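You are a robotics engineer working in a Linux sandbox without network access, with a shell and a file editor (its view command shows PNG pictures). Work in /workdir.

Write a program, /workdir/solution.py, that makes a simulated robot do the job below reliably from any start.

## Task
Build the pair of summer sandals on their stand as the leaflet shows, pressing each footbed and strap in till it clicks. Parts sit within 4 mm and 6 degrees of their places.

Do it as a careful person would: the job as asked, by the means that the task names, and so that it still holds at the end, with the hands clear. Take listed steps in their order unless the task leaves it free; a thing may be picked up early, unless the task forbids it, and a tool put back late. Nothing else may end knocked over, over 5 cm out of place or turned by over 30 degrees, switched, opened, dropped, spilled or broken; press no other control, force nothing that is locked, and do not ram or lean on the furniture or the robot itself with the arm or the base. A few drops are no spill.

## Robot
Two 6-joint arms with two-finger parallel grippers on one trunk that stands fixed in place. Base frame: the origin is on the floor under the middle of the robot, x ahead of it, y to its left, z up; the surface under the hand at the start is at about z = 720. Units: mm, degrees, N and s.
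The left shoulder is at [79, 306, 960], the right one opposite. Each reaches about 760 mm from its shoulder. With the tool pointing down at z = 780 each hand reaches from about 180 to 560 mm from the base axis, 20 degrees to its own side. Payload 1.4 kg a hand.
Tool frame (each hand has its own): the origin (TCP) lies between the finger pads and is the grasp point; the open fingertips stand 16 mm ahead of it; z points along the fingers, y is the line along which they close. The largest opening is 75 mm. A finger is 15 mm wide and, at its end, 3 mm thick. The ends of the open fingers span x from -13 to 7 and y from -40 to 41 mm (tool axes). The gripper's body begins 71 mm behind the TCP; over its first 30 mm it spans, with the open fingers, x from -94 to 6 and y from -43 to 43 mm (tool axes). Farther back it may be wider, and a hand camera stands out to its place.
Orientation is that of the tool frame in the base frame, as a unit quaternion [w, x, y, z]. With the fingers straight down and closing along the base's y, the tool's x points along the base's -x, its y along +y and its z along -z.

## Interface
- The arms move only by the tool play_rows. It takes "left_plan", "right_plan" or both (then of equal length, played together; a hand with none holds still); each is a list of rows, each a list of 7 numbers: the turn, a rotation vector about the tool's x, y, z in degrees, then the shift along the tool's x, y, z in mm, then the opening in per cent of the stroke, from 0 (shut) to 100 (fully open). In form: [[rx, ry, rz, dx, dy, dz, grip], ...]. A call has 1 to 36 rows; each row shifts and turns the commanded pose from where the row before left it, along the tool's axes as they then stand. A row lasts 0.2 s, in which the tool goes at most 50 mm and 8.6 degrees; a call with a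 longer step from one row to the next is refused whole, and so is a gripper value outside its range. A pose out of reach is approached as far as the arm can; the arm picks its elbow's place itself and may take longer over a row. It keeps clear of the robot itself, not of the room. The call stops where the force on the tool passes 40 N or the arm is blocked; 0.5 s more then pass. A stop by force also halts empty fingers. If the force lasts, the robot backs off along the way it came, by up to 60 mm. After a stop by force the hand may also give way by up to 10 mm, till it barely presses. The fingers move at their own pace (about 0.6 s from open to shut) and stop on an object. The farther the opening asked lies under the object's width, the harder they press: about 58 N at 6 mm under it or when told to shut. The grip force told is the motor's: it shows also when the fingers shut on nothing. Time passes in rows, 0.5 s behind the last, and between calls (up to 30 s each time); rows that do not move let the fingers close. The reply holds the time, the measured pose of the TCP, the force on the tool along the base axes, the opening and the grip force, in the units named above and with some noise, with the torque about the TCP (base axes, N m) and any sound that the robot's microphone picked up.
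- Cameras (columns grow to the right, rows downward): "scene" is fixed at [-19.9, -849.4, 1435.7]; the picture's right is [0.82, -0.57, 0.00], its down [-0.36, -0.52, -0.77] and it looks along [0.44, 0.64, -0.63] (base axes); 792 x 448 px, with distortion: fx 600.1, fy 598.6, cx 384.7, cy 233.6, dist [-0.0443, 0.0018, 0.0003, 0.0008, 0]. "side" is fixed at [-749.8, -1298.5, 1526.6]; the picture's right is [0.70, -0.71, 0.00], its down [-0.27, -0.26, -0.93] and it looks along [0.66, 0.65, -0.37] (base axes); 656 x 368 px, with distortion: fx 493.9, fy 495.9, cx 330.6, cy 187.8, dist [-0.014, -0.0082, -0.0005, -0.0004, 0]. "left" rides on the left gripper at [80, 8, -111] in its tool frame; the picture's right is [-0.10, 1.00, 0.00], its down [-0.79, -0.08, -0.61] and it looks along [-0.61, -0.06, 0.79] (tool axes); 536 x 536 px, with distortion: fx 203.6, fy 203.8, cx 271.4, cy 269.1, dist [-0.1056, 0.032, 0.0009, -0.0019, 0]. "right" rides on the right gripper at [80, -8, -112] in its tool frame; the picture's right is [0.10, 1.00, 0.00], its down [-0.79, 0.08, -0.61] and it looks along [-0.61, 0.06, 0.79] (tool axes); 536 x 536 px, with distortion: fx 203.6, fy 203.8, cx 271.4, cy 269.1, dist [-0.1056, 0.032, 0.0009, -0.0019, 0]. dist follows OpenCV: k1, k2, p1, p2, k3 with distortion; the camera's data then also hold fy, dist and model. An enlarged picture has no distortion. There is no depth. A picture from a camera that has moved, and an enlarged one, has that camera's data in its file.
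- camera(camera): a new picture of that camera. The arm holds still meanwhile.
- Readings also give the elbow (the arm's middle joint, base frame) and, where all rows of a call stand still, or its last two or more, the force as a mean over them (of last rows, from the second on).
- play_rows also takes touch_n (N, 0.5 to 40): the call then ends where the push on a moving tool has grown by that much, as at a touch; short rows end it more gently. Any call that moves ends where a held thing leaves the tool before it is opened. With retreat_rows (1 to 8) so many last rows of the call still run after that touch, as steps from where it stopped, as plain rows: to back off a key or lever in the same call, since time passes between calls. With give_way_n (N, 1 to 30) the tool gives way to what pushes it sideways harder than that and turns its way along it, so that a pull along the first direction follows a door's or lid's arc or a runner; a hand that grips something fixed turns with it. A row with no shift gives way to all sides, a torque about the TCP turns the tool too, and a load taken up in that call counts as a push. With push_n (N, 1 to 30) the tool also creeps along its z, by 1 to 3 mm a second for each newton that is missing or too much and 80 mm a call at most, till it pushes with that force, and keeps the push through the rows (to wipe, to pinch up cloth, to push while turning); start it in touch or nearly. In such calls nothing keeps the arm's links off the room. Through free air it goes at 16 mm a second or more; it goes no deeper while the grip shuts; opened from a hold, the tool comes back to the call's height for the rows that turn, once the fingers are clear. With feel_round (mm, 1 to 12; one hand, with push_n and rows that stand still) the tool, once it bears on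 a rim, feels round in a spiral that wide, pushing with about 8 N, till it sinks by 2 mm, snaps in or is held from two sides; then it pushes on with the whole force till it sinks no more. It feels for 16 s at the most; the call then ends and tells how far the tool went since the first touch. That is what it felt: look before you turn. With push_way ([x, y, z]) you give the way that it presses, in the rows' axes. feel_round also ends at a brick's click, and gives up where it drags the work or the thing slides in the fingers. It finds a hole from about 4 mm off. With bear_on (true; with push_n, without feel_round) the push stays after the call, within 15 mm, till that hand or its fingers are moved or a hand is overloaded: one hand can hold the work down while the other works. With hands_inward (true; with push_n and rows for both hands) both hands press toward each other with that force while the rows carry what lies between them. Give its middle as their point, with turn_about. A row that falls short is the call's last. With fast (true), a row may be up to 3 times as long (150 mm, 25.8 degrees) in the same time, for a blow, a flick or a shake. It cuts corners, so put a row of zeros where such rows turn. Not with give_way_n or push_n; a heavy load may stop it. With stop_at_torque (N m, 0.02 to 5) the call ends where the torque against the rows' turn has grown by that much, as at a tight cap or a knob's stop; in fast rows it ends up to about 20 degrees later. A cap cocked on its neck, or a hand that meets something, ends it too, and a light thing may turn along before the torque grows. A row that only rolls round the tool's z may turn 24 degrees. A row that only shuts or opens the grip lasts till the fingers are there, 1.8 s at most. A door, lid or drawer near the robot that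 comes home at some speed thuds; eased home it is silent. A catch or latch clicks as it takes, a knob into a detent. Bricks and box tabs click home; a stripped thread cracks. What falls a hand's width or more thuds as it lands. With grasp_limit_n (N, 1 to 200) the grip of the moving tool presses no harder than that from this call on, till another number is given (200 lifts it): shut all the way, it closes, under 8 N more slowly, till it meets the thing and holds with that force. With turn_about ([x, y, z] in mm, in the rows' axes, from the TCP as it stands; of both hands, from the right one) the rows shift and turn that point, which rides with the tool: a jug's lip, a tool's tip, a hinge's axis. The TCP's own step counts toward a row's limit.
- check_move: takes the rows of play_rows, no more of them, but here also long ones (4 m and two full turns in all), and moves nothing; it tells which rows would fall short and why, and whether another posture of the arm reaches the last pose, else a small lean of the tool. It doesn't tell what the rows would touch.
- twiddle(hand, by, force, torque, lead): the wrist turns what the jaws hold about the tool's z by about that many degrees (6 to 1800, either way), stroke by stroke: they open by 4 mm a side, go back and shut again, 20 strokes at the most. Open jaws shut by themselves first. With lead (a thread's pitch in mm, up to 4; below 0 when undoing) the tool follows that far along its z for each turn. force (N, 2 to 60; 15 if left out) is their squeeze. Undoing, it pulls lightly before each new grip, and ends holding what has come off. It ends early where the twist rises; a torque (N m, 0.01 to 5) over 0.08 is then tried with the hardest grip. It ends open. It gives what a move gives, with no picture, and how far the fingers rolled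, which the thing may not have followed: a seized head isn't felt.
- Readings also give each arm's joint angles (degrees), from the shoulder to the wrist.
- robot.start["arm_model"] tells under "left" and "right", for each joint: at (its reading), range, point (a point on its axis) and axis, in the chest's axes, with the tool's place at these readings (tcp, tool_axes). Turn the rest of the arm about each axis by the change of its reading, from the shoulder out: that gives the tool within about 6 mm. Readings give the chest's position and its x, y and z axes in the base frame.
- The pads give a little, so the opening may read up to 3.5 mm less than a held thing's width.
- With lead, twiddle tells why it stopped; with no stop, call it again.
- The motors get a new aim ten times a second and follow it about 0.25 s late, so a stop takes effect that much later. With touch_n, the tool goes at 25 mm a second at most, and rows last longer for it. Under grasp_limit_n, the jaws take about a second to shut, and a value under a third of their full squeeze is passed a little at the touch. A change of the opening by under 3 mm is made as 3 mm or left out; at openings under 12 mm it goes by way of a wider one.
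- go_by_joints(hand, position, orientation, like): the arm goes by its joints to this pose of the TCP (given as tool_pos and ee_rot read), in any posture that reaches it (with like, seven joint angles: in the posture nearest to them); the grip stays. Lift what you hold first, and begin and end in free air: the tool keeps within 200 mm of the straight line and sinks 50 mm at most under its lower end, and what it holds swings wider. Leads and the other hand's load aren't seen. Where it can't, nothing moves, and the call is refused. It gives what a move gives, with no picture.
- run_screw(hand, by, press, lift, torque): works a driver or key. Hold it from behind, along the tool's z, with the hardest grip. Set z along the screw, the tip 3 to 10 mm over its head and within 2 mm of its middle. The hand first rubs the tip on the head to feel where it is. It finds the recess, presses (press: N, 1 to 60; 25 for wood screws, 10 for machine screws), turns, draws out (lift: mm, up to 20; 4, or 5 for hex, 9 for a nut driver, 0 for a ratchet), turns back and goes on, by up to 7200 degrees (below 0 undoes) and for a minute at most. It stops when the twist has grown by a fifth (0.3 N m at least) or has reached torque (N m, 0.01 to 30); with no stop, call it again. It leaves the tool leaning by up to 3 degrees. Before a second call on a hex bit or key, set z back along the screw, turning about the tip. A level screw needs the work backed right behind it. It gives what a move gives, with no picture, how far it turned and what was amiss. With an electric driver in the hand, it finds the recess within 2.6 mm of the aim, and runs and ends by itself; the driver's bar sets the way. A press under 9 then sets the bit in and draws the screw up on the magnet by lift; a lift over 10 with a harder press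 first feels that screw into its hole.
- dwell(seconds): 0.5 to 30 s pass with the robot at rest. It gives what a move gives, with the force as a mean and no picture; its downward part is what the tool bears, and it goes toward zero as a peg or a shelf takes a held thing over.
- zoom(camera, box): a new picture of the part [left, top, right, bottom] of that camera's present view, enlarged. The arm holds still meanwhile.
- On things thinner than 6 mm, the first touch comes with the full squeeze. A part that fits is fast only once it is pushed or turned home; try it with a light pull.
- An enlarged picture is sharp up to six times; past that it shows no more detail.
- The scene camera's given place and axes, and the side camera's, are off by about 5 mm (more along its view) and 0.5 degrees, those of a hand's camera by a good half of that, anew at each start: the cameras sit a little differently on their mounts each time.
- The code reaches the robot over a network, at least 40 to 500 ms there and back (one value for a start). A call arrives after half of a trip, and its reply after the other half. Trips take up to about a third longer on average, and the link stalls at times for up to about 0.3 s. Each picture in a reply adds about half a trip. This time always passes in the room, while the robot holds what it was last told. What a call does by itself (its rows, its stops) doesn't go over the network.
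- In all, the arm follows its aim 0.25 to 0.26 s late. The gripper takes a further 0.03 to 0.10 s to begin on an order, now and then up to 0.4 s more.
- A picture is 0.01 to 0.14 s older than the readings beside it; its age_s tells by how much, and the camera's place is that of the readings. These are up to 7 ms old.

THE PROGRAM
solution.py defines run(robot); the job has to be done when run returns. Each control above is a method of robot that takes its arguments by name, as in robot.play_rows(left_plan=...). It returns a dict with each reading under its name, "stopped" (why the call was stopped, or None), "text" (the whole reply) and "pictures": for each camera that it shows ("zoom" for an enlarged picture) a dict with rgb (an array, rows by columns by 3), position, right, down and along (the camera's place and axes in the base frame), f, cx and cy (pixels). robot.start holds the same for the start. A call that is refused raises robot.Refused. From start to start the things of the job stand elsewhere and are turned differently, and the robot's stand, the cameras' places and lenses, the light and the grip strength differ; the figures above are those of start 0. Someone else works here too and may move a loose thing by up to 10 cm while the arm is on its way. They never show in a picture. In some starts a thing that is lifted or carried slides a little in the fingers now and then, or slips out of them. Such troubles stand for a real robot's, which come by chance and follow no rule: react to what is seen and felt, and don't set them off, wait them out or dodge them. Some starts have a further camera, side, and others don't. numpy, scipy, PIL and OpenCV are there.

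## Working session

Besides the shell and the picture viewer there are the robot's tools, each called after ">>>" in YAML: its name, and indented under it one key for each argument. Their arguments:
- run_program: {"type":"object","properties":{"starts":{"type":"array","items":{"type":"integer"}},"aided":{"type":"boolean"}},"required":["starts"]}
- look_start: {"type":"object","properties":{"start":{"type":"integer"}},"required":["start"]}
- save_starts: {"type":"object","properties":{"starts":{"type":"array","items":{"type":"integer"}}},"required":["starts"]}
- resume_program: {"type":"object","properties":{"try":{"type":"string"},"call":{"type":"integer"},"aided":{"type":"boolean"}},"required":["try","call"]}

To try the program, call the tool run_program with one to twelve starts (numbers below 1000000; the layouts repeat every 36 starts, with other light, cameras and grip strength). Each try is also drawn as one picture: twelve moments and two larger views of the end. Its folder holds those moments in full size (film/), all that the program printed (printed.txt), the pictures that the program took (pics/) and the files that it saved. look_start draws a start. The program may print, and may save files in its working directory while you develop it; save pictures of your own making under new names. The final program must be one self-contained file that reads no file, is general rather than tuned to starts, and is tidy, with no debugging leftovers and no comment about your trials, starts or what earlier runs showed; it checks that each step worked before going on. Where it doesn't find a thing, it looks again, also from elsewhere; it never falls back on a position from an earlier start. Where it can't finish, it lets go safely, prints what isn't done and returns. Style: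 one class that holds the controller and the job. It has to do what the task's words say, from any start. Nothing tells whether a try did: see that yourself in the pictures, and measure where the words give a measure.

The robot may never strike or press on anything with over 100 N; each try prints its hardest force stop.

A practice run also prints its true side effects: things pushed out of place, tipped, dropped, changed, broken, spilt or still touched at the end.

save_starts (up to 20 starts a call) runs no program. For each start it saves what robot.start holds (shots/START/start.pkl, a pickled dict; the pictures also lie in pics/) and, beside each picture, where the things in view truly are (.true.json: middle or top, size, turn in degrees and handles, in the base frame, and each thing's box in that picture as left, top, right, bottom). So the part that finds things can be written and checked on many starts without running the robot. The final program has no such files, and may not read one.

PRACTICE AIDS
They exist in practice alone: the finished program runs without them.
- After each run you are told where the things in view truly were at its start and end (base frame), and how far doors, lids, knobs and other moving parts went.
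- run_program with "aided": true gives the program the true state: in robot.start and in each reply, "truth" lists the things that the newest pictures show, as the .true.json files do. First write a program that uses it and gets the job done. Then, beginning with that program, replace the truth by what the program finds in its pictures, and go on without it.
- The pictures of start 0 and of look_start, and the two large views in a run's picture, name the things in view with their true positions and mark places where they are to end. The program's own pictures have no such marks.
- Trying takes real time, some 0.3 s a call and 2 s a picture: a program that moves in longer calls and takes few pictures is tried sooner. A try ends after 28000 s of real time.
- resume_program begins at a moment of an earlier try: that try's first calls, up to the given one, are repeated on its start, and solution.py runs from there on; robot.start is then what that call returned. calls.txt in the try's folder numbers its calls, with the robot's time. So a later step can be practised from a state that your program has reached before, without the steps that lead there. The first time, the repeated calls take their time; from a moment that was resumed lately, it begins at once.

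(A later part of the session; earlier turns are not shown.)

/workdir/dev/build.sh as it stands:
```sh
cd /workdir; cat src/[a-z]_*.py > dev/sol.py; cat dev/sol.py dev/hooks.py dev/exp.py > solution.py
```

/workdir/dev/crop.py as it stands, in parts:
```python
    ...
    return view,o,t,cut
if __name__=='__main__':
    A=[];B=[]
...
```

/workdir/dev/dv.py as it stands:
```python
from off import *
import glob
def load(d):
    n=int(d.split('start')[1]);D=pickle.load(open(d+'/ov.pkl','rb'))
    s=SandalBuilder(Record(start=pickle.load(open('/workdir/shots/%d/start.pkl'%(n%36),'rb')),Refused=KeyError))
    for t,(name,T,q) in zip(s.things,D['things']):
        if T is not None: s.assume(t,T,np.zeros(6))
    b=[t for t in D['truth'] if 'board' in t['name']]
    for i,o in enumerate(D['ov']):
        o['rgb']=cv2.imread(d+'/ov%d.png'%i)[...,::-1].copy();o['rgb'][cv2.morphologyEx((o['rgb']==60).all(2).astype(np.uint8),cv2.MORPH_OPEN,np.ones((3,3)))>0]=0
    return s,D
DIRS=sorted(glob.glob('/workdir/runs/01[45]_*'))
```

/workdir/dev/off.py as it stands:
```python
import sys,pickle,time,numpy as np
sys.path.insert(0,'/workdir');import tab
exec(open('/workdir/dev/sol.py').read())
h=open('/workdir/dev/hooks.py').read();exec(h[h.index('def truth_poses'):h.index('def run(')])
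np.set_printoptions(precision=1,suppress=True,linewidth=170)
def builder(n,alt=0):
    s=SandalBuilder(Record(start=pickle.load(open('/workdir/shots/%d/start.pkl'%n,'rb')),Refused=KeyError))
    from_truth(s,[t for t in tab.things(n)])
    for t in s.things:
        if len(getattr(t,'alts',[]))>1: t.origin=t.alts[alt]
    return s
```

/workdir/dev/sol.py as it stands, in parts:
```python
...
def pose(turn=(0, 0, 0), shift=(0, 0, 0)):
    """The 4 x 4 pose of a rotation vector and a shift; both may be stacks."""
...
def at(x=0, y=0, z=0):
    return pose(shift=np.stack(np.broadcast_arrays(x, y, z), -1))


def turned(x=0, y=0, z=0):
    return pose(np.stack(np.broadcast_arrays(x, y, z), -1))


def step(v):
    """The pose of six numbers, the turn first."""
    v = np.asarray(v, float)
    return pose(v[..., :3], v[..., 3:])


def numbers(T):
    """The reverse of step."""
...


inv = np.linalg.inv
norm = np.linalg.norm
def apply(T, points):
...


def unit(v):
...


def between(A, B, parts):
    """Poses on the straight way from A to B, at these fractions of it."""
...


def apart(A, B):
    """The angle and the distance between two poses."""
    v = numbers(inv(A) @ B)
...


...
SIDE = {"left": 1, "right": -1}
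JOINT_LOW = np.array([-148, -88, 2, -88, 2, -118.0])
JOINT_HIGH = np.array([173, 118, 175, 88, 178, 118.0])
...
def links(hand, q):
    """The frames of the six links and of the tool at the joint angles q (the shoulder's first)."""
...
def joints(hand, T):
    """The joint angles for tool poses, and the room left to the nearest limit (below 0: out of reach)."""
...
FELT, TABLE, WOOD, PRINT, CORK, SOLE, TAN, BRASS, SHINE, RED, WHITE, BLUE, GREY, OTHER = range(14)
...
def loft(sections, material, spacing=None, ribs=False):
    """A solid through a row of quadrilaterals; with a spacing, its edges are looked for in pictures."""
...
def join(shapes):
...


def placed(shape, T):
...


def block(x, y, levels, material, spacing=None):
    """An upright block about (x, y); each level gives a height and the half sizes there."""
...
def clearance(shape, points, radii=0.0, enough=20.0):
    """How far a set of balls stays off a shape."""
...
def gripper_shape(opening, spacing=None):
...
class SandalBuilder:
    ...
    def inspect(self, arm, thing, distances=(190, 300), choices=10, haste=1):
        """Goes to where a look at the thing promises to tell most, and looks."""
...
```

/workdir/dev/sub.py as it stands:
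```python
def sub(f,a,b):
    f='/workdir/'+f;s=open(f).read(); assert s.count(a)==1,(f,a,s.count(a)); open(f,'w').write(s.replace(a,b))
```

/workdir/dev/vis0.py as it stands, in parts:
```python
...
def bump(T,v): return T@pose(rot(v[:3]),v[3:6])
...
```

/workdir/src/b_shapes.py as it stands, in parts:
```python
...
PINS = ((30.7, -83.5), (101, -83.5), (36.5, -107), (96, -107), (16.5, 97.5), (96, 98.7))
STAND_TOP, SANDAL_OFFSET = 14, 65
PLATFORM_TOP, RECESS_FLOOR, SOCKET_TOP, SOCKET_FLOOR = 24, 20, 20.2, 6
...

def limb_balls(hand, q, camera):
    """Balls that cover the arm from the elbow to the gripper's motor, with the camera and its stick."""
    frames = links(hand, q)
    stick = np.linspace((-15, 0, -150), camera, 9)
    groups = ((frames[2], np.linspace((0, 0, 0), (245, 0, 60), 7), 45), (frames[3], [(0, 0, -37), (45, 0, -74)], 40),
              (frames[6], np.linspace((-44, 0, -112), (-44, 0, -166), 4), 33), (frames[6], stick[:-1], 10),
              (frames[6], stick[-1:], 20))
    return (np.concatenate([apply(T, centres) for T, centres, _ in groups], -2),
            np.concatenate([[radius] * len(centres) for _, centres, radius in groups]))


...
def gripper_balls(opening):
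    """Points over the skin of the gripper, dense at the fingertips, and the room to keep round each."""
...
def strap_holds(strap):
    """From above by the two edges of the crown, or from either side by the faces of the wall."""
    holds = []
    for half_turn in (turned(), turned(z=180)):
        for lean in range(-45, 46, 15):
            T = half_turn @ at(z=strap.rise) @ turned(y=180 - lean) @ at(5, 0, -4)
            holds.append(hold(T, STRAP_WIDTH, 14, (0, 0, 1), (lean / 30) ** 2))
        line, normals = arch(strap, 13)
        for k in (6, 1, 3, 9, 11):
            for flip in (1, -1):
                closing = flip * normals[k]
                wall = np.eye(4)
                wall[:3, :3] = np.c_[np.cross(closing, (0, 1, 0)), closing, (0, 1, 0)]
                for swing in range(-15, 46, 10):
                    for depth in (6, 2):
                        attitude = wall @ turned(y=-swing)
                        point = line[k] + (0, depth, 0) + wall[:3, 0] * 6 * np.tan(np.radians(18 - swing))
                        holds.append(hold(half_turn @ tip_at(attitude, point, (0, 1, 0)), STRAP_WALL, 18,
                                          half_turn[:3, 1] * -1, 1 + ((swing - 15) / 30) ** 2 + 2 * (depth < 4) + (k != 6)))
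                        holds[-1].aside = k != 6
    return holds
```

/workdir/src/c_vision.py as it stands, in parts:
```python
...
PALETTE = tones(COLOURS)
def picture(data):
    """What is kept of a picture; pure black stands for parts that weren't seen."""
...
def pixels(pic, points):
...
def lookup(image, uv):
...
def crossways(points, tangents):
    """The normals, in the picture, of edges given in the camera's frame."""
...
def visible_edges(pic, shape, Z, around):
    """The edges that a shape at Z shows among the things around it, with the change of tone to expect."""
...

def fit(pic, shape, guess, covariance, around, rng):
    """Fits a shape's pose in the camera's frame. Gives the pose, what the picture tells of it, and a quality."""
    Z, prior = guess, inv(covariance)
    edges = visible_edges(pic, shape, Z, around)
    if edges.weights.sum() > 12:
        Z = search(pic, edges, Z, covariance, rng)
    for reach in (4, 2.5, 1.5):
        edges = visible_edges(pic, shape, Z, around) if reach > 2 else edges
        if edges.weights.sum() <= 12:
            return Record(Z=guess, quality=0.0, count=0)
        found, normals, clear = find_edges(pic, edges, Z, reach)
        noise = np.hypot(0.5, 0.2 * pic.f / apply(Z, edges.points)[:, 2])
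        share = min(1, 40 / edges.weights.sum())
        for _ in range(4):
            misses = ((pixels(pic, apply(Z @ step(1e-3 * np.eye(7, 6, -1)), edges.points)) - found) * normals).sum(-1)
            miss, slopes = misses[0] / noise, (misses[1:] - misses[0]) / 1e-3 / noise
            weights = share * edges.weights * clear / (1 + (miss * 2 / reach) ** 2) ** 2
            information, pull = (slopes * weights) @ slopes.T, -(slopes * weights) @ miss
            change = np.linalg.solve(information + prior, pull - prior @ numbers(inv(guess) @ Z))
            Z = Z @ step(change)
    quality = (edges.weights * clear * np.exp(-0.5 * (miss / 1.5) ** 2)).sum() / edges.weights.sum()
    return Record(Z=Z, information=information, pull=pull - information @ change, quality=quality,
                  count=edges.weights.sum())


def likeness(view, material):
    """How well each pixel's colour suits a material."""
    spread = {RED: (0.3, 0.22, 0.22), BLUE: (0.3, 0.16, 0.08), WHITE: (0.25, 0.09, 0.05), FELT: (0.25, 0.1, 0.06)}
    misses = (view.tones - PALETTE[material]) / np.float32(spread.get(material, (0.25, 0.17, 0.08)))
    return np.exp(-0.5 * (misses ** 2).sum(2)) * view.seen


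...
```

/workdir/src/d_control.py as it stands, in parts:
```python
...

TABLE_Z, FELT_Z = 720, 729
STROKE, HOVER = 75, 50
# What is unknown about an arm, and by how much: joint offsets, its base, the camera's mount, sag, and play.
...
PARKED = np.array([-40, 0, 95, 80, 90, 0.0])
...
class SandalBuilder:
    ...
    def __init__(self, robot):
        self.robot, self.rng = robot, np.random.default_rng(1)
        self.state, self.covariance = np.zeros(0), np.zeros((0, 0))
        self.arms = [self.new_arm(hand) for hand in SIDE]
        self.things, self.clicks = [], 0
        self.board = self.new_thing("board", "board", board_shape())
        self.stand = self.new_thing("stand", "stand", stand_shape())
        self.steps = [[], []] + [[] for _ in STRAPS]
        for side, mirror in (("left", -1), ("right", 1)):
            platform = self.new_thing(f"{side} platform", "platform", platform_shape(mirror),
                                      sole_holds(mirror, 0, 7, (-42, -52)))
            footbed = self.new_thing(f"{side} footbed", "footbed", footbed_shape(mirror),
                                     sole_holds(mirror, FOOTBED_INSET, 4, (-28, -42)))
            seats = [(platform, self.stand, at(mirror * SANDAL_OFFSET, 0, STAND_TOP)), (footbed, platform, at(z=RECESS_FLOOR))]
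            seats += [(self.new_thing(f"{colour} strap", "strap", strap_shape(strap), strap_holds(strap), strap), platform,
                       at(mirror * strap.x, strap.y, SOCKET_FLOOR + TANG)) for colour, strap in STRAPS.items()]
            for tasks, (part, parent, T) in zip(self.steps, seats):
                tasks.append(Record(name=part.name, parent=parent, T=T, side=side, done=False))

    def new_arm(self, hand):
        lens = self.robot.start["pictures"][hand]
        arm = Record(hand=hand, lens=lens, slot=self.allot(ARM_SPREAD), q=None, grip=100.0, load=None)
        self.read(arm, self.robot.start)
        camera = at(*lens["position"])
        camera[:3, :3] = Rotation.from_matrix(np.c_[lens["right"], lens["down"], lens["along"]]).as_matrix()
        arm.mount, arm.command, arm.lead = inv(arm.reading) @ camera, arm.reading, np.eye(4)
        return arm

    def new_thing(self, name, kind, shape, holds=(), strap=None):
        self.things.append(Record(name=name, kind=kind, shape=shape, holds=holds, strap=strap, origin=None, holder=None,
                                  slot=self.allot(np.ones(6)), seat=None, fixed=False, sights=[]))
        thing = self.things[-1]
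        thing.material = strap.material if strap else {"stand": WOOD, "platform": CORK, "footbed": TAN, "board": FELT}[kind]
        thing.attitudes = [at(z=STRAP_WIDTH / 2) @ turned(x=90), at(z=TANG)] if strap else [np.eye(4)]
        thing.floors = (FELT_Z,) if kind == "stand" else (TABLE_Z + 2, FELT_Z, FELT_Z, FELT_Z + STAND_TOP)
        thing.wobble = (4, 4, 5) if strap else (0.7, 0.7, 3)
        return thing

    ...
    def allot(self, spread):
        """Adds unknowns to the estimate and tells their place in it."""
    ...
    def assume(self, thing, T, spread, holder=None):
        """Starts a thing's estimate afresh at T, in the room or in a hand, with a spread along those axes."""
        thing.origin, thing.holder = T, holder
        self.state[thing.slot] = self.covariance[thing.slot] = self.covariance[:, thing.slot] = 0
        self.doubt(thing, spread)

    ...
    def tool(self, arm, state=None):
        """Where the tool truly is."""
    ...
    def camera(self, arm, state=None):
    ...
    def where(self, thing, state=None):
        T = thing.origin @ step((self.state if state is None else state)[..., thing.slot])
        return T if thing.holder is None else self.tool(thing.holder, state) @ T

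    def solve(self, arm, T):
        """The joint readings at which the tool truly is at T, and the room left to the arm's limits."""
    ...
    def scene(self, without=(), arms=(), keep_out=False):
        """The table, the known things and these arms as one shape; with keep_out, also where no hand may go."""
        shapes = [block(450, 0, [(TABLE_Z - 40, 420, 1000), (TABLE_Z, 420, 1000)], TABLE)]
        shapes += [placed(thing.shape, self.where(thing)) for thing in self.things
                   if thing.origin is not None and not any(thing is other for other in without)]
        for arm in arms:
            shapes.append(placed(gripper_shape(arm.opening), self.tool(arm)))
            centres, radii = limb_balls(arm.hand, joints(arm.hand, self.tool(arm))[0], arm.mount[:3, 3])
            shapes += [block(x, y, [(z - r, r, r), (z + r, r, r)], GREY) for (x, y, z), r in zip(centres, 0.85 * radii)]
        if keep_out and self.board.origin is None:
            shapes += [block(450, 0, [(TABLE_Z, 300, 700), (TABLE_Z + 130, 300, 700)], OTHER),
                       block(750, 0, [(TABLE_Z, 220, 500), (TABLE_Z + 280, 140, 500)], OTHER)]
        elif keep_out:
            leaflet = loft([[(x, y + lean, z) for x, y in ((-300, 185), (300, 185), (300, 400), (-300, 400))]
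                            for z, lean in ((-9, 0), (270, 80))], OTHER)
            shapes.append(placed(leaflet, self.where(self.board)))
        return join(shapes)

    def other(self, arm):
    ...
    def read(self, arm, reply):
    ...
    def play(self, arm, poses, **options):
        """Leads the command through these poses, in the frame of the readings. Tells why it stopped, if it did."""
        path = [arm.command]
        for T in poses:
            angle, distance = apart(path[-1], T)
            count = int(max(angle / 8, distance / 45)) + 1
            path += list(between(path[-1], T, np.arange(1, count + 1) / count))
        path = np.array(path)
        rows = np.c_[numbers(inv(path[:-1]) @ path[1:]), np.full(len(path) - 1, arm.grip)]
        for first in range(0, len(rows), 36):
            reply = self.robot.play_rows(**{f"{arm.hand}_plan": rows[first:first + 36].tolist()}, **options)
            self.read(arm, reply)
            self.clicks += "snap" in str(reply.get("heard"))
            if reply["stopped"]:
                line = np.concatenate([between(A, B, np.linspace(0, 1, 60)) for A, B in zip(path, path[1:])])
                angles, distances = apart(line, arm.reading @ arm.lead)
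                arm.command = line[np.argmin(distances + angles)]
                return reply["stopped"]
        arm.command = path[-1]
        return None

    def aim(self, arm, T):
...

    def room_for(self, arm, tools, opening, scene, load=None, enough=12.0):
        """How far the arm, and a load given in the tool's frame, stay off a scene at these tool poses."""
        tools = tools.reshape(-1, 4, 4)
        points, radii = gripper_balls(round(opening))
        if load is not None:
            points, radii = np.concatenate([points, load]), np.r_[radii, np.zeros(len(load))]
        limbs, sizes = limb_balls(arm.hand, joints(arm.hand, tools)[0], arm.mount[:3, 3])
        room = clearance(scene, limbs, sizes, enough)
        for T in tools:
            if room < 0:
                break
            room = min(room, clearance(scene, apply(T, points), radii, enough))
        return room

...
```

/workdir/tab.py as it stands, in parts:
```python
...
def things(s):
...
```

View /tmp/a.png

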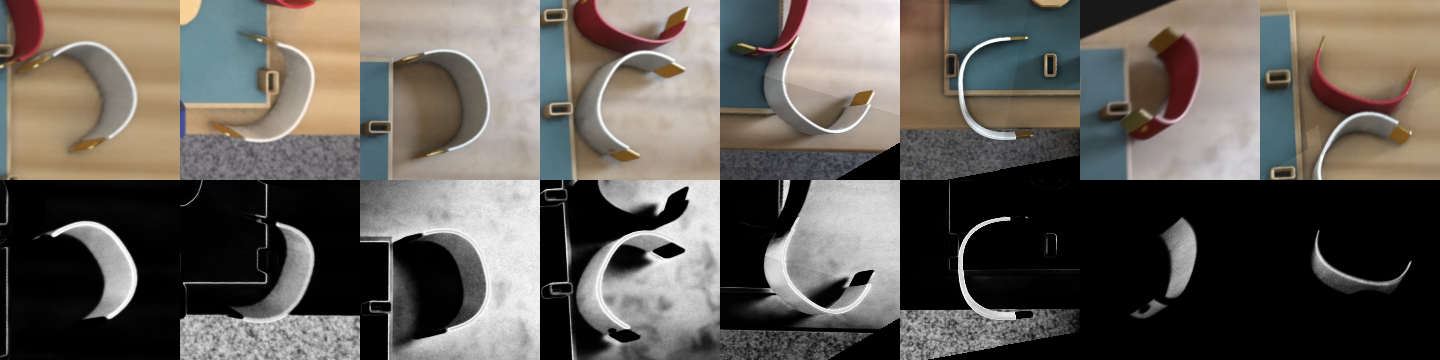

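```bash
cd /workdir/dev
python3 - <<'EOF'
f='/workdir/src/c_vision.py';s=open(f).read()
s=s[:s.index('def likeness')]+'''# ----------------------------------------------------------------------------- finding things in views from above

MAP_CORNER, MAP_SIZE = np.array([760, 720]), (630, 1440)
WIDE = Record(f=400, centre=np.array([500, 600]), seen=np.pad(np.ones((800, 1000), bool), 1))
NOTHING = block(0, 0, [(-20, 1, 1), (-10, 1, 1)], OTHER)


def map_places(mask):
    """The x and y of a mask's pixels, in a view from above."""
    return MAP_CORNER - np.argwhere(mask)


def disc(size):
    return cv2.getStructuringElement(cv2.MORPH_ELLIPSE, (size, size))


def covered(view, corners, border):
    """The pixels of a view that cells with these corners cover."""
    mask = np.zeros(MAP_SIZE, np.uint8)
    for outline in np.clip(pixels(view, apply(inv(view.camera), corners)), -5000, 5000):
        cv2.fillConvexPoly(mask, cv2.convexHull(outline.astype(np.int32)), 1)
    return cv2.dilate(mask, disc(border)) > 0


def likeness(view, material):
    """How well each pixel's colour suits a material."""
    spread = {RED: (0.3, 0.25, 0.25), BLUE: (0.3, 0.2, 0.1), WHITE: (0.25, 0.11, 0.06), FELT: (0.25, 0.13, 0.07)}
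    misses = (view.tones - PALETTE[material]) / np.float32(spread.get(material, (0.25, 0.2, 0.08)))
    return np.exp(-0.5 * (misses ** 2).sum(2)) * view.seen


def patches(view, material, gaps, least):
    """Where a view shows a material, with narrow gaps filled and narrow parts left out."""
    mask = cv2.medianBlur((likeness(view, material) > 0.25).astype(np.uint8), 5)
    return cv2.morphologyEx(cv2.morphologyEx(mask, cv2.MORPH_CLOSE, disc(gaps)), cv2.MORPH_OPEN, disc(least)) > 0


def edge_field(view, blur):
    """The strength and the doubled direction of the edges near each pixel, as complex numbers."""
    if ("field", blur) not in view.slopes:
        soft = cv2.GaussianBlur(view.tones * np.float32([1.6, 1, 1]), (0, 0), 0.8)
        slopes = (cv2.Sobel(soft, -1, 1, 0) + 1j * cv2.Sobel(soft, -1, 0, 1)) / 8 * view.seen[..., None]
        doubled = (slopes ** 2).sum(2)
        parts = cv2.GaussianBlur(np.dstack([doubled.real, doubled.imag, np.abs(doubled)]).astype(np.float32), (0, 0), blur)
        view.slopes["field", blur] = (parts[..., 0] + 1j * parts[..., 1]) / (parts[..., 2] + 0.0006 / blur)
    return view.slopes["field", blur]


def distinct(poses, rating, count, gap):
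    """The indices of the best rated poses that differ from each other by more than gap."""
    order = np.argsort(-rating)[:3000]
    marks = np.c_[poses[order, :2, 3], 40 * poses[order, :3, 2], 60 * np.abs(poses[order, :3, 0])]
    chosen, free = [], np.ones(len(order), bool)
    while free.any() and len(chosen) < count:
        chosen.append(free.argmax())
        free &= (norm(marks - marks[chosen[-1]], axis=1) > gap) | (poses[order, :2, 1] @ poses[order[chosen[-1]], :2, 1] < -0.5)
    return order[chosen]


def proposals(view, thing, region, rng, count=3):
    """Likely poses of a thing in a region of a view, found by laying its top edges on those in the picture."""
    colour = likeness(view, thing.material) * region
    colours = {blur: cv2.blur(cv2.dilate(colour, disc(2 * blur + 1)), (2 * blur + 1,) * 2) for blur in (3, 2, 1)}
    odds = np.cumsum(np.abs(edge_field(view, 1)) ** 2 * colours[2] ** 3 + 1e-9, dtype=float)
    skin, found = thing.shape.centres[thing.shape.materials == thing.material], []

    def rate(poses, blur):
        Z = (inv(view.camera) @ poses).astype(np.float32)
        points = apply(Z, rim.points[some]).astype(np.float32)
        normals = crossways(points, (rim.tangents[some] @ np.swapaxes(Z[:, :3, :3], 1, 2)).astype(np.float32))
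        agreement = (lookup(edge_field(view, blur), pixels(view, points)) * (normals[..., 0] - 1j * normals[..., 1]) ** 2).real
        return np.maximum(agreement.mean(1), 0) * lookup(colours[blur], pixels(view, apply(Z, skin))).mean(1)

    for attitude in thing.attitudes if odds[-1] > 20 else ():
        rim = visible_edges(WIDE, thing.shape, at(z=420) @ turned(x=180) @ attitude, NOTHING)
        some, pick = np.linspace(0, len(rim.points) - 1, 48).astype(int), rng.integers(len(rim.points), size=15000)
        v, u = np.unravel_index(np.searchsorted(odds, rng.random(len(pick)) * odds[-1]), MAP_SIZE)
        points, tangents = apply(attitude, rim.points)[pick], (rim.tangents @ attitude[:3, :3].T)[pick]
        yaws = rng.choice((0, 180), len(u)) - np.degrees(
            np.angle(edge_field(view, 2)[v, u]) / 2 + np.arctan2(tangents[:, 1], tangents[:, 0]))
        depths = view.camera[2, 3] - points[:, 2] - rng.choice(thing.floors, len(u))
        rays = np.c_[(np.c_[u, v] - view.centre) / view.f, np.ones(len(u))] * depths[:, None]
        poses = at(*apply(view.camera, rays).T) @ turned(z=yaws) @ at(*-points.T) @ attitude
        for blur, size, kept in ((3, 1, 120), (3, 0.7, 60), (2, 0.5, 40), (2, 0.3, 25), (1, 0.2, 15), (1, 0, count)):
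            rating = rate(poses, blur)
            best = distinct(poses, rating, kept, 14 + 20 * (1 - size))
            poses, rating = poses[best], rating[best]
            if size:
                jolts = rng.normal(size=(len(poses), 30, 6)) * size * thing.wobble
                jolts[:, 0] = 0
                centres = at(*poses[:, :3, 3].T)[:, None]
                poses = (centres @ step(jolts) @ inv(centres) @ poses[:, None]).reshape(-1, 4, 4)
        found += zip(rating, poses)
    return [(score, T) for score, T in found if score > max(0.12, 0.6 * max(entry[0] for entry in found))]


GOOD_FIT = {"fingers": 0.4, "board": 0.3, "stand": 0.45, "platform": 0.35, "footbed": 0.4, "strap": 0.4}
'''
open(f,'w').write(s)
from sub import sub
sub('src/d_control.py',"thing.wobble = (4, 4, 5) if strap else (0.7, 0.7, 3)","thing.wobble = np.array({\"strap\": (5, 5, 5, 3.5, 3.5, 1.5), \"stand\": (2, 2, 3, 4, 4, 8)}.get(kind, (1, 1, 3, 3.5, 3.5, 3)))")
EOF
cat > det2.py <<'EOF'
from dv import *
rng=np.random.default_rng(0)
def perr(view,t,Z,U):
    p=t.shape.points[::7];a=pixels(view,apply(Z,p))
    return min(norm(a-pixels(view,apply(inv(view.camera)@U@k,p)),axis=1).mean() for k in ([np.eye(4),turned(z=180)] if t.kind=='strap' else [np.eye(4)]))
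def getview(s,o):
    view=Record(**vars(picture(o)),camera=o['camera'])
    grip=placed(gripper_shape(o['opening']),o['true']@inv(s.arms[o['hand']=='right'].mount))
    view.seen&=~covered(view,grip.corners[1:],21)
    return view
if __name__=='__main__':
  R=[]
  for d in DIRS[int(sys.argv[1])::int(sys.argv[2])]:
    s,D=load(d);out=[];t0=time.time()
    for i,o in enumerate(D['ov']):
        if i not in (0,1,2,5,6): continue
        view=getview(s,o);around=placed(s.scene(s.things[2 if i else 0:]),inv(view.camera))
        table=covered(view,placed(block(0,0,[(-9,760,215),(-8,760,215)],0),s.board.origin).corners,1)|covered(view,placed(block(0,100,[(-9,760,215),(-8,760,215)],0),s.board.origin).corners,1)
        leaf=placed(block(0,290,[(-9,300,100),(-8,300,100)],0),s.board.origin)
        region=table&~patches(view,RED,19,41)&~covered(view,leaf.corners,1) if i else 1
        for name in dict.fromkeys(t.name for t in s.things[1:]):
            if (i==0)!=(name=='stand') or len(sys.argv)>3 and sys.argv[3] not in name: continue
            ts=[t for t in s.things if t.name==name];vis=[]
            for t in ts:
                if t.origin is None: continue
                v=lookup(view.seen,pixels(view,apply(inv(view.camera)@s.where(t),t.shape.points))).mean()
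                vis.append((t,v))
            if len(vis)<len(ts): vis.append((None,0))
            t=ts[0];pr=proposals(view,t,region,rng);res=[]
            for sc,T in pr:
                A=np.kron(np.eye(2),T[:3,:3]);cov=A.T@np.diag(np.square(t.wobble*(1.2,1.2,.7,.8,.8,2)))@A
                r=fit(view,t.shape,inv(view.camera)@T,cov,around,rng)
                e=[perr(view,t,r.Z,s.where(u))/(1 if i else 4) if u else -1 for u,v in vis];res.append((sc,r.quality,r.count,e))
            R.append((d[-7:],i,name,[v for _,v in vis],res))
  pickle.dump(R,open('/tmp/det%s.pkl'%sys.argv[1],'wb'))
EOF
cat > det2s.py <<'EOF'
import pickle,numpy as np
R=pickle.load(open('/tmp/det0.pkl','rb'))+pickle.load(open('/tmp/det1.pkl','rb'))
st={};fp={};L=[];F=[]
for d,i,name,vis,res in R:
    k=name.split()[0] if 'strap' in name else name.split()[-1]
    for j,v in enumerate(vis):
        if v>.85:
            g=[(q,sc) for sc,q,n,e in res if e[j]<18]
            st.setdefault(k,[]).append(max(g) if g else (0,0))
            if not g or max(g)[0]<.45: L.append('%s/%d %s %s'%(d[-2:],i,name[:7],' '.join('%.2f/%.2f/%.0f'%(sc,q,e[j]) for sc,q,n,e in res[:2])))
    for sc,q,n,e in res:
        if min(e)>22:
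            fp.setdefault(k,[]).append(q)
            if q>.55: F.append('%s/%d %s %.2f q%.2f n%d e%d'%(d[-2:],i,name[:7],sc,q,n,min(e)))
print('MISS','; '.join(L[:25]));print('FP','; '.join(F[:20]))
for k in st:
    a=np.array(st[k]);print(k,len(a),'found',np.mean(a[:,0]>.45).round(2),'q',np.percentile(a[a[:,0]>0,0],[5,25,50]).round(2),'sc',np.percentile(a[a[:,0]>0,1],[0,25,50]).round(2),'fp',len(fp.get(k,[])),np.percentile(fp.get(k,[0]),[50,90,100]).round(2))
EOF
sh build.sh; export OMP_NUM_THREADS=1; time (python3 det2.py 0 2 & python3 det2.py 1 2; wait); python3 det2s.py
```

```text
MISS t1/1 blue st 0.60/0.91/592 0.58/0.94/592; 16/6 left pl 0.42/0.39/9 0.36/0.33/453; 22/2 blue st 0.39/0.63/19 0.36/0.28/34; 28/0 stand 0.28/0.00/68 0.26/0.10/81; 28/5 blue st 0.44/0.43/573 0.44/0.49/574; 33/2 blue st 0.46/0.43/26 0.44/0.40/27; 33/5 red str 0.37/0.38/6 0.32/0.27/6; 33/5 blue st 0.40/0.34/27 0.39/0.40/13; t5/1 right p 0.53/0.41/4 0.39/0.16/248; t5/5 white s 0.56/0.45/6 0.41/0.35/16; 11/0 stand 0.27/0.16/80 0.26/0.14/77; 11/2 blue st 0.44/0.41/55 0.43/0.78/30; 11/5 red str 0.30/0.35/12 0.21/0.26/51; 11/6 red str 0.37/0.72/997 0.29/0.44/993; 30/6 blue st 0.69/0.92/601 0.65/0.81/597; t4/1 left fo 0.58/0.41/625 0.54/0.18/745; t4/1 blue st 0.55/0.91/588 0.52/0.79/588; t4/5 blue st 0.44/0.38/15 0.43/0.29/12
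FP t0/5 white s 0.15 q0.65 n39 e56; 16/1 left fo 0.52 q0.70 n17 e672; 16/5 left fo 0.79 q0.57 n100 e566; 28/5 left fo 0.65 q0.59 n93 e586; t5/2 red str 0.21 q0.79 n45 e35; t5/2 red str 0.19 q0.73 n46 e27; 11/2 blue st 0.43 q0.78 n54 e29; 21/5 left fo 0.54 q0.84 n19 e666; 30/5 left fo 0.60 q0.55 n94 e580; 30/5 right f 0.70 q0.69 n79 e563; 30/6 right f 0.51 q0.59 n74 e552; t4/2 left fo 0.80 q0.63 n103 e622; t4/6 right f 0.75 q0.61 n98 e563
stand 13 found 0.85 q [0.82 0.9  0.93] sc [0.31 0.49 0.66] fp 14 [0.15 0.18 0.19]
platform 51 found 0.96 q [0.48 0.57 0.62] sc [0.42 0.64 0.72] fp 152 [0.17 0.34 0.54]
red 44 found 0.93 q [0.46 0.64 0.74] sc [0.29 0.45 0.53] fp 68 [0.25 0.43 0.79]
white 41 found 0.98 q [0.5  0.67 0.73] sc [0.42 0.56 0.64] fp 107 [0.26 0.38 0.65]
blue 45 found 0.8 q [0.48 0.79 0.89] sc [0.39 0.49 0.57] fp 31 [0.28 0.43 0.78]
footbed 50 found 0.98 q [0.83 0.89 0.94] sc [0.44 0.78 0.89] fp 190 [0.26 0.45 0.84]
real	2m20.233s
user	4m27.730s
sys	0m4.737s
```

```bash
cd /workdir && ls runs/013*/ | head -20; grep -hE "TAKE|PUT|short|seat|press |PRESS|heard" runs/013*/printed.txt runs/013*/log.txt 2>/dev/null | cut -c1-150 | head -90
```

```text
calls.txt
film
film.png
fits.pkl
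pics
printed.txt
solution.py
[25] TAKE right right platform w 53.4 toolz [ 0.12 -0.01 -0.99] cost 0.1
[35] PUT right right platform opening 53.4 toolz [ 0.12 -0.   -0.99] cost 0 q [ 23.11  32.17 114.02  28.7   89.82  27.66]
short by [ 0.12  0.14 -0.24  0.35  0.78  1.98] -2.0097012601652295
seat [-1.7   1.    0.02 -0.66  0.77 -3.08]
[51] TAKE left left platform w 53.4 toolz [ 0.12  0.01 -0.99] cost 0.1
[62] PUT left left platform opening 53.4 toolz [ 0.12  0.01 -0.99] cost 0 q [45.02 47.71 85.05 41.21 94.76 53.69]
short by [-0.02 -0.17  0.06 -1.49 -0.69  1.04] -0.8593440346536454
seat [-0.66  0.45  0.02  0.38  1.35 -1.55]
[77] TAKE right left footbed w 44.1 toolz [ 0.12  0.   -0.99] cost 0.1
[90] PUT right left footbed opening 43.9 toolz [ 0.11  0.01 -0.99] cost 0 q [38.68 45.44 84.45 45.79 90.3  39.26]
short by [-0.21 -0.05  0.17 -0.49  0.16 -1.61] 1.6638698179741596
seat [ 0.08  0.09 -0.26 -0.34 -0.14  5.54]
[106] PRESS left footbed ((0, 0, 12), 30)
   press 10 [ 1.13  1.87 -4.18] [1.5 1.4 2.8] 0
   press 20 [ 1.53  1.46 -5.38] [-0.7 -0.5  8.5] 0
   press 30 [ 1.54  1.56 -5.98] [-0.5 -0.5 11.7] 0
   [113] ['heard: snap']  [[-1.7, -0.3, 13.7]]
   press 40 [ 1.25  1.06 -7.17] [-1.7 -0.3 13.7] 1
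seat [ 0.35  0.35 -0.24  0.07  0.83  3.11]
[117] TAKE left right footbed w 45.0 toolz [ 0.36 -0.02 -0.93] cost 1.7
[129] PUT left right footbed opening 44.9 toolz [ 0.33  0.   -0.94] cost 0 q [ 58.66  67.49  41.74  59.02 105.94  60.17]
short by [ 0.1  -0.17 -0.    0.23 -0.5  -0.35] 0.24711361929939812
seat [ 1.34 -1.    0.37  0.98 -0.23  6.1 ]
[154] PRESS right footbed ((0, 0, 12), 30)
   press 10 [ 1.66 -2.28 -4.51] [-0.8 -0.2  5.1] 0
   press 20 [ 1.47 -2.48 -5.81] [-1.1  1.3  8.4] 0
   press 30 [ 2.49 -3.17 -6.24] [-1.8  2.7  7.9] 0
   press 40 [ 4.85 -6.68 -6.67] [-2.4  1.8 11.3] 0
   press 50 [  7.32 -10.29  -7.69] [-4.3  5.2 11.3] 0
   [163] ['heard: snap']  [[-5.0, 6.3, 13.9]]
   press 60 [ 11.53 -15.88  -9.25] [-5.   6.3 13.9] 1
seat [1.84 0.01 1.02 1.76 0.26 3.4 ]
[171] TAKE left red strap w 20 toolz [ 0.5  -0.   -0.87] cost 1.0
[184] PUT left red strap opening 19.0 toolz [-0.   -0.49 -0.87] cost 0.0 q [ 33.39  54.89  66.16  40.62  65.45 -46.67]
short by [-0.52 -0.34  0.52 -2.11  1.24 -3.65] 4.174901994765264
seat [ 0.75 -0.96 -0.17  0.6   0.19  3.56]
[213] PRESS red strap ((0, 0, 35.0), 30)
   press 10 [ 0.69 -0.88 -1.24] [ 0.6 -0.2  5.1] 0
   press 20 [ 0.9  -1.17 -2.16] [-1.9  0.6  7. ] 0
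   press 30 [ 1.91 -1.66 -3.4 ] [-1.   1.7  9.5] 0
   [222] ['heard: snap']  [[-2.3, 2.5, 12.4]]
   press 40 [ 1.21 -0.85 -4.36] [-2.3  2.5 12.4] 1
   press 50 [ 1.1  -0.64 -5.46] [-3.3  3.7 15.7] 1
   press 60 [ 1.8  -0.54 -6.16] [-4.8  4.1 20.3] 1
seat [-0.36 -1.82 -1.08  1.53  1.28  1.97]
[228] TAKE right red strap w 3.0 toolz [-0.35 -0.44 -0.83] cost 2.4
[241] PUT right red strap opening 3.4 toolz [ 0.76  0.52 -0.4 ] cost 4.7 q [  24.44   46.62  143.61  -75.11   78.55 -109.4 ]
short by [ 0.29  0.12 -0.39  2.73 -4.5  -1.5 ] 5.306182075573133
seat [ 0.49  2.27  1.28 -0.37 -0.03  5.7 ]
[257] PRESS red strap ((0, 0, 35.0), 30)
   press 10 [-0.34  0.24 -1.4 ] [1.6 0.2 4.9] 0
   press 20 [-0.25 -0.06 -2.06] [-0.6  0.4  9.7] 0
   press 30 [-0.04 -0.05 -2.86] [-1.5 -0.9 12.7] 0
   [265] ['heard: snap']  [[-2.9, -0.6, 15.4]]
   press 40 [-0.83  0.35 -4.25] [-2.9 -0.6 15.4] 1
   press 50 [-0.53  0.35 -4.75] [-3.4 -1.1 20. ] 1
   press 60 [-0.43  0.26 -5.14] [-4.2  0.2 23.4] 1
seat [-0.82  1.9   1.51  0.67  0.75  3.51]
[274] TAKE left white strap w 20 toolz [-0.   -0.26 -0.97] cost 0.2
[286] PUT left white strap opening 19.0 toolz [-0.01 -0.26 -0.97] cost 0.0 q [ 39.66  52.47  64.37  52.47  77.86 -43.08]
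short by [-0.39 -0.19  0.17 -0.5   0.36 -3.29] 3.3095280589398044
seat [ 0.49  0.09  0.02 -0.72  1.04  4.61]
[315] PRESS white strap ((0, 0, 51.0), 30)
   press 10 [ 2.06 -0.09 -3.04] [-2.2  2.5  3.9] 0
   press 20 [ 2.17 -0.49 -3.06] [ 0.6 -0.6  7.6] 0
   [323] ['heard: snap']  [[-2.1, 1.4, 12.2]]
   press 30 [ 1.69 -0.48 -5.27] [-2.1  1.4 12.2] 1
   press 40 [ 1.41 -0.67 -6.17] [-3.4  2.9 14.3] 1
   press 50 [ 1.71 -0.86 -6.87] [-4.2  3.1 19.1] 1
   press 60 [ 0.95 -2.05 -7.61] [-6.2  6.  21.3] 1
seat [-0.16  0.32  0.16 -0.23  0.84  3.64]
[330] TAKE right blue strap w 20 toolz [-0. -0. -1.] cost 0.0
[343] PUT right blue strap opening 19.0 toolz [-0.03  0.02 -1.  ] cost 0.0 q [ 26.88  32.26  96.32  53.58  85.36 -61.33]
short by [ 0.47 -0.11 -0.19  0.12 -0.45 -4.19] 4.171576214374909
seat [ 1.58 -1.36  0.02 -0.51  0.33  2.37]
[373] PRESS blue strap ((0, 0, 71.0), 30)
   press 10 [1.09 0.31 0.09] [-0.5 -0.7  6.7] 0
   [380] ['heard: snap']  [[-1.3, -0.5, 14.6]]
   press 20 [ 0.91  0.62 -1.82] [-1.3 -0.5 14.6] 1
   press 30 [ 1.1   0.21 -2.01] [-1.6 -0.8 18.4] 1
   press 40 [ 1.2   0.41 -2.68] [-2.7 -1.5 23.3] 1
   press 50 [ 1.29  0.41 -3.08] [-4.5 -2.4 27.8] 1
   press 60 [ 0.25  0.02 -6.66] [-5.6 -1.  32.1] 1
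seat [ 0.85 -0.97  0.4  -0.18  1.45  1.34]
[388] TAKE left blue strap w 20 toolz [-0.   -0.26 -0.97] cost 0.2
[400] PUT left blue strap opening 19.0 toolz [-0.01 -0.26 -0.97] cost 0.0 q [ 43.09  41.81  78.59  48.22  78.34 -39.6 ]
short by [ 0.12  0.12  0.16 -1.35  0.67 -2.06] 2.320382905549991
seat [ 0.32  2.06 -0.11 -0.39  0.14  2.63]
[421] PRESS blue strap ((0, 0, 71.0), 30)
   press 10 [-0.34 -0.05 -0.88] [ 0.9 -1.2  5.6] 0
```

```bash
cd /workdir/dev && cp -r ../src /workdir/src_bak1 && python3 - <<'EOF'
from sub import sub
# ---------------- shapes
sub('src/b_shapes.py','''def limb_balls(''','''def heap_shape(places):
    """A dome over these places of the table, for a heap of cloth."""
    centre, angles = places.mean(0), np.linspace(0, 2 * np.pi, 25)
    ways = np.c_[np.cos(angles), np.sin(angles)]
    directions = unit(places - centre)
    radii = [norm(places - centre, axis=1)[directions @ way > 0.996].max(initial=20) for way in ways]
    profile = ((0.05, 0), (1, 0), (0.8, 70), (0.05, 125))
    return loft([[(*(centre + part * radius * way), TABLE_Z + z) for part, z in profile]
                 for radius, way in zip(radii, ways)], OTHER)


def limb_balls(''')
sub('src/b_shapes.py',"STAND_TOP, SANDAL_OFFSET = 14, 65","TABLE_Z, FELT_Z = 720, 729\nSTAND_TOP, SANDAL_OFFSET = 14, 65")
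sub('src/b_shapes.py','''                        holds[-1].aside = k != 6
''','')
sub('src/d_control.py',"TABLE_Z, FELT_Z = 720, 729\n","")
# ---------------- vision
sub('src/c_vision.py','''def fit(pic, shape, guess, covariance, around, rng):
    """Fits a shape's pose in the camera's frame. Gives the pose, what the picture tells of it, and a quality."""
''','''def fit(pic, shape, guess, covariance, around, rng):
    """Fits a shape's pose in the camera's frame. Gives the pose, what the picture tells of it, and a quality."""
    results = []
    while len(results) < 3 and not any(result.quality > 0.8 for result in results):
        results.append(fit_once(pic, shape, guess, covariance, around, rng))
    return max(results, key=lambda result: result.quality)


def fit_once(pic, shape, guess, covariance, around, rng):
''')
sub('src/c_vision.py','''def edge_field(''','''def felt_pose(votes):
    """The pose of the board whose felt takes in most of the votes in a view from above."""
    options = []
    for yaw in range(-12, 13):
        turn = cv2.getRotationMatrix2D((MAP_SIZE[1] / 2, MAP_SIZE[0] / 2), -yaw, 1)
        sums = cv2.blur(cv2.warpAffine(votes, turn, MAP_SIZE[::-1]), (870, 320), borderType=cv2.BORDER_CONSTANT)
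        _, best, _, place = cv2.minMaxLoc(sums)
        options.append((best, yaw, MAP_CORNER - (cv2.invertAffineTransform(turn) @ (*place, 1))[::-1]))
    _, yaw, place = max(options)
    return at(*place, FELT_Z) @ turned(z=yaw - 90)


def edge_field(''')
sub('src/c_vision.py','''def map_places(mask):
    """The x and y of a mask's pixels, in a view from above."""
    return MAP_CORNER - np.argwhere(mask)
''','''def bump(near, spread):
    """A bell round a place, over the pixels of a view from above."""
    return np.exp(-0.5 * (((MAP_PLACES - near) / spread) ** 2).sum(2))
''')
sub('src/c_vision.py','''WIDE = Record''','''MAP_PLACES = MAP_CORNER - np.moveaxis(np.indices(MAP_SIZE), 0, 2)
WIDE = Record''')
sub('src/c_vision.py','''GOOD_FIT = {"fingers": 0.4, "board": 0.3, "stand": 0.45, "platform": 0.35, "footbed": 0.4, "strap": 0.4}
''','''# The least quality of a fit where a thing is expected, and where it is searched for.
GOOD_FIT = {"fingers": 0.4, "board": 0.3, "stand": 0.45, "platform": 0.35, "footbed": 0.4, "strap": 0.4}
SURE_FIT = {"stand": 0.6, "platform": 0.45, "footbed": 0.72, "strap": 0.4}
''')
# ---------------- control
sub('src/d_control.py',"self.things, self.clicks = [], 0","self.things, self.clutter, self.clicks = [], [], 0")
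sub('src/d_control.py',"tasks.append(Record(name=part.name, parent=parent, T=T, side=side, done=False))","tasks.append(Record(name=part.name, parent=parent, T=T, side=side, part=None, done=False))")
sub('src/d_control.py',"q=None, grip=100.0, load=None)","q=None, grip=100.0, load=None, held=None)")
sub('src/d_control.py',"slot=self.allot(np.ones(6)), seat=None, fixed=False, sights=[]))","slot=self.allot(np.ones(6)), sure=False, seat=None, sights=[]))")
sub('src/d_control.py','''at T, in the room or in a hand, with a spread along those axes."""''','''at T, in the room, a hand or another thing, with a spread along its axes."""''')
sub('src/d_control.py','''        return T if thing.holder is None else self.tool(thing.holder, state) @ T
''','''        if thing.holder is None:
            return T
        return (self.tool if hasattr(thing.holder, "hand") else self.where)(thing.holder, state) @ T

    def known(self, thing):
        return thing.origin is not None and (not hasattr(thing.holder, "shape") or self.known(thing.holder))
''')
sub('src/d_control.py',"shapes = [block(450, 0, [(TABLE_Z - 40, 420, 1000), (TABLE_Z, 420, 1000)], TABLE)]","shapes = [block(450, 0, [(TABLE_Z - 40, 420, 1000), (TABLE_Z, 420, 1000)], TABLE)] + self.clutter")
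sub('src/d_control.py',"if thing.origin is not None and not any(thing is other for other in without)]","if self.known(thing) and not any(thing is other for other in without)]")
sub('src/d_control.py','''            shapes += [block(450, 0, [(TABLE_Z, 300, 700), (TABLE_Z + 130, 300, 700)], OTHER),
                       block(750, 0, [(TABLE_Z, 220, 500), (TABLE_Z + 280, 140, 500)], OTHER)]
''','''            shapes.append(block(750, 0, [(TABLE_Z, 220, 500), (TABLE_Z + 280, 140, 500)], OTHER))
''')
sub('src/d_control.py','''            if reply["stopped"]:
                line = np.concatenate([between(A, B, np.linspace(0, 1, 60)) for A, B in zip(path, path[1:])])
                angles, distances = apart(line, arm.reading @ arm.lead)
                arm.command = line[np.argmin(distances + angles)]
                return reply["stopped"]
        arm.command = path[-1]
        return None
''','''            arm.command = path[min(first + 36, len(rows))]
            if reply["stopped"]:
                line = np.concatenate([between(A, B, np.linspace(0, 1, 60)) for A, B in zip(path, path[1:])])
                angles, distances = apart(line, arm.reading @ arm.lead)
                arm.command = line[np.argmin(distances + angles)]
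            if arm.load is not None and arm.opening < 0.5 * arm.held.width:
                raise RuntimeError(f"the {self.release(arm).name} slipped out of the fingers")
            if reply["stopped"]:
                return reply["stopped"]
        return None

    def release(self, arm):
        """Takes note that the arm's load is no longer held, and that it has to be looked at again."""
        part, arm.load = arm.load, None
        self.assume(part, self.where(part), (3, 3, 3, 3, 3, 3))
        part.sure = False
        return part
''')
f='/workdir/src/d_control.py';s=open(f).read()
s=s[:s.index('    def room_for')]+'''    def room_for(self, arm, T, opening, scene, load=None, enough=12.0):
        """How far the arm, and a load given in the tool's frame, stay off a scene at a tool pose."""
        points, radii = gripper_balls(round(opening))
        if load is not None:
            points, radii = np.concatenate([points, load]), np.r_[radii, np.zeros(len(load))]
        limbs, sizes = limb_balls(arm.hand, joints(arm.hand, T)[0], arm.mount[:3, 3])
        return min(clearance(scene, limbs, sizes, enough), clearance(scene, apply(T, points), radii, enough))

    def travel(self, arm, T, opening=None):
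        """Goes by the joints to T, round whatever is in the way."""
        start, load = self.tool(arm), None
        if arm.load is not None:
            load = apply(inv(start) @ self.where(arm.load), arm.load.shape.points[::3])
        scene = self.scene([arm.load], [self.other(arm)], keep_out=True)

        def room(tool):
            return self.room_for(arm, tool, max(arm.opening, opening or 0), scene, load, 16)
        ends, end_rooms = joints(arm.hand, np.array([start, T]))[0], np.array([room(start), room(T)])
        for rise, inward in ((0, 0), (40, 0), (80, 0.1), (130, 0.15), (130, 0.3), (200, 0.3), (220, 0.5)):
            raised = np.array([start, T])
            raised[:, :2, 3] += inward * ((60, 300 * SIDE[arm.hand]) - raised[:, :2, 3])
            raised[:, 2, 3] = np.maximum(raised[:, 2, 3], raised[:, 2, 3].min() + rise)
            corners = np.array([ends[0], *np.clip(joints(arm.hand, raised)[0], JOINT_LOW + 6, JOINT_HIGH - 6), ends[1]])
            lengths = np.r_[0, np.cumsum(norm(np.diff(corners, axis=0) * (1.5, 1.5, 1, 0.8, 0.8, 0.6), axis=1) + 1e-6)]
            gone = lengths[-1] * (1 - np.cos(np.linspace(0, np.pi, int(lengths[-1] / 3.5) + 4))) / 2
            route = np.stack([np.interp(gone, lengths, column) for column in corners.T], 1)
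            needs = np.minimum((end_rooms - 2.5 + 0.5 * np.c_[gone, lengths[-1] - gone]).min(1), 14)
            if all(room(tool) >= need for tool, need in zip(links(arm.hand, route)[-1], needs)):
                break
        else:
            raise RuntimeError(f"no free way for the {arm.hand} arm")
        if opening is not None:
            arm.grip = 100 * opening / STROKE
        readings = route + np.linspace(arm.q - ends[0], self.solve(arm, T)[0] - ends[1], len(route))
        arm.command, arm.lead = arm.reading, np.eye(4)
        stopped = self.play(arm, links(arm.hand, readings[1:])[-1])
        if stopped or apart(self.tool(arm), T)[1] > 25:
            raise RuntimeError(f"the {arm.hand} arm didn't get there: {stopped}")

    def park(self, arm):
        if np.abs(arm.q - PARKED).max() > 10:
            self.travel(arm, links(arm.hand, PARKED)[-1])
'''
open(f,'w').write(s)
EOF
grep -n "command" ../runs/013*/calls.txt | head -3; sed -n 108,113p ../runs/013*/calls.txt | cut -c1-400
```

```text
108 217.7 s play_rows
109 218.7 s play_rows
110 220.3 s play_rows
111 221.9 s play_rows
112 223.3 s play_rows
113 224.7 s play_rows
```

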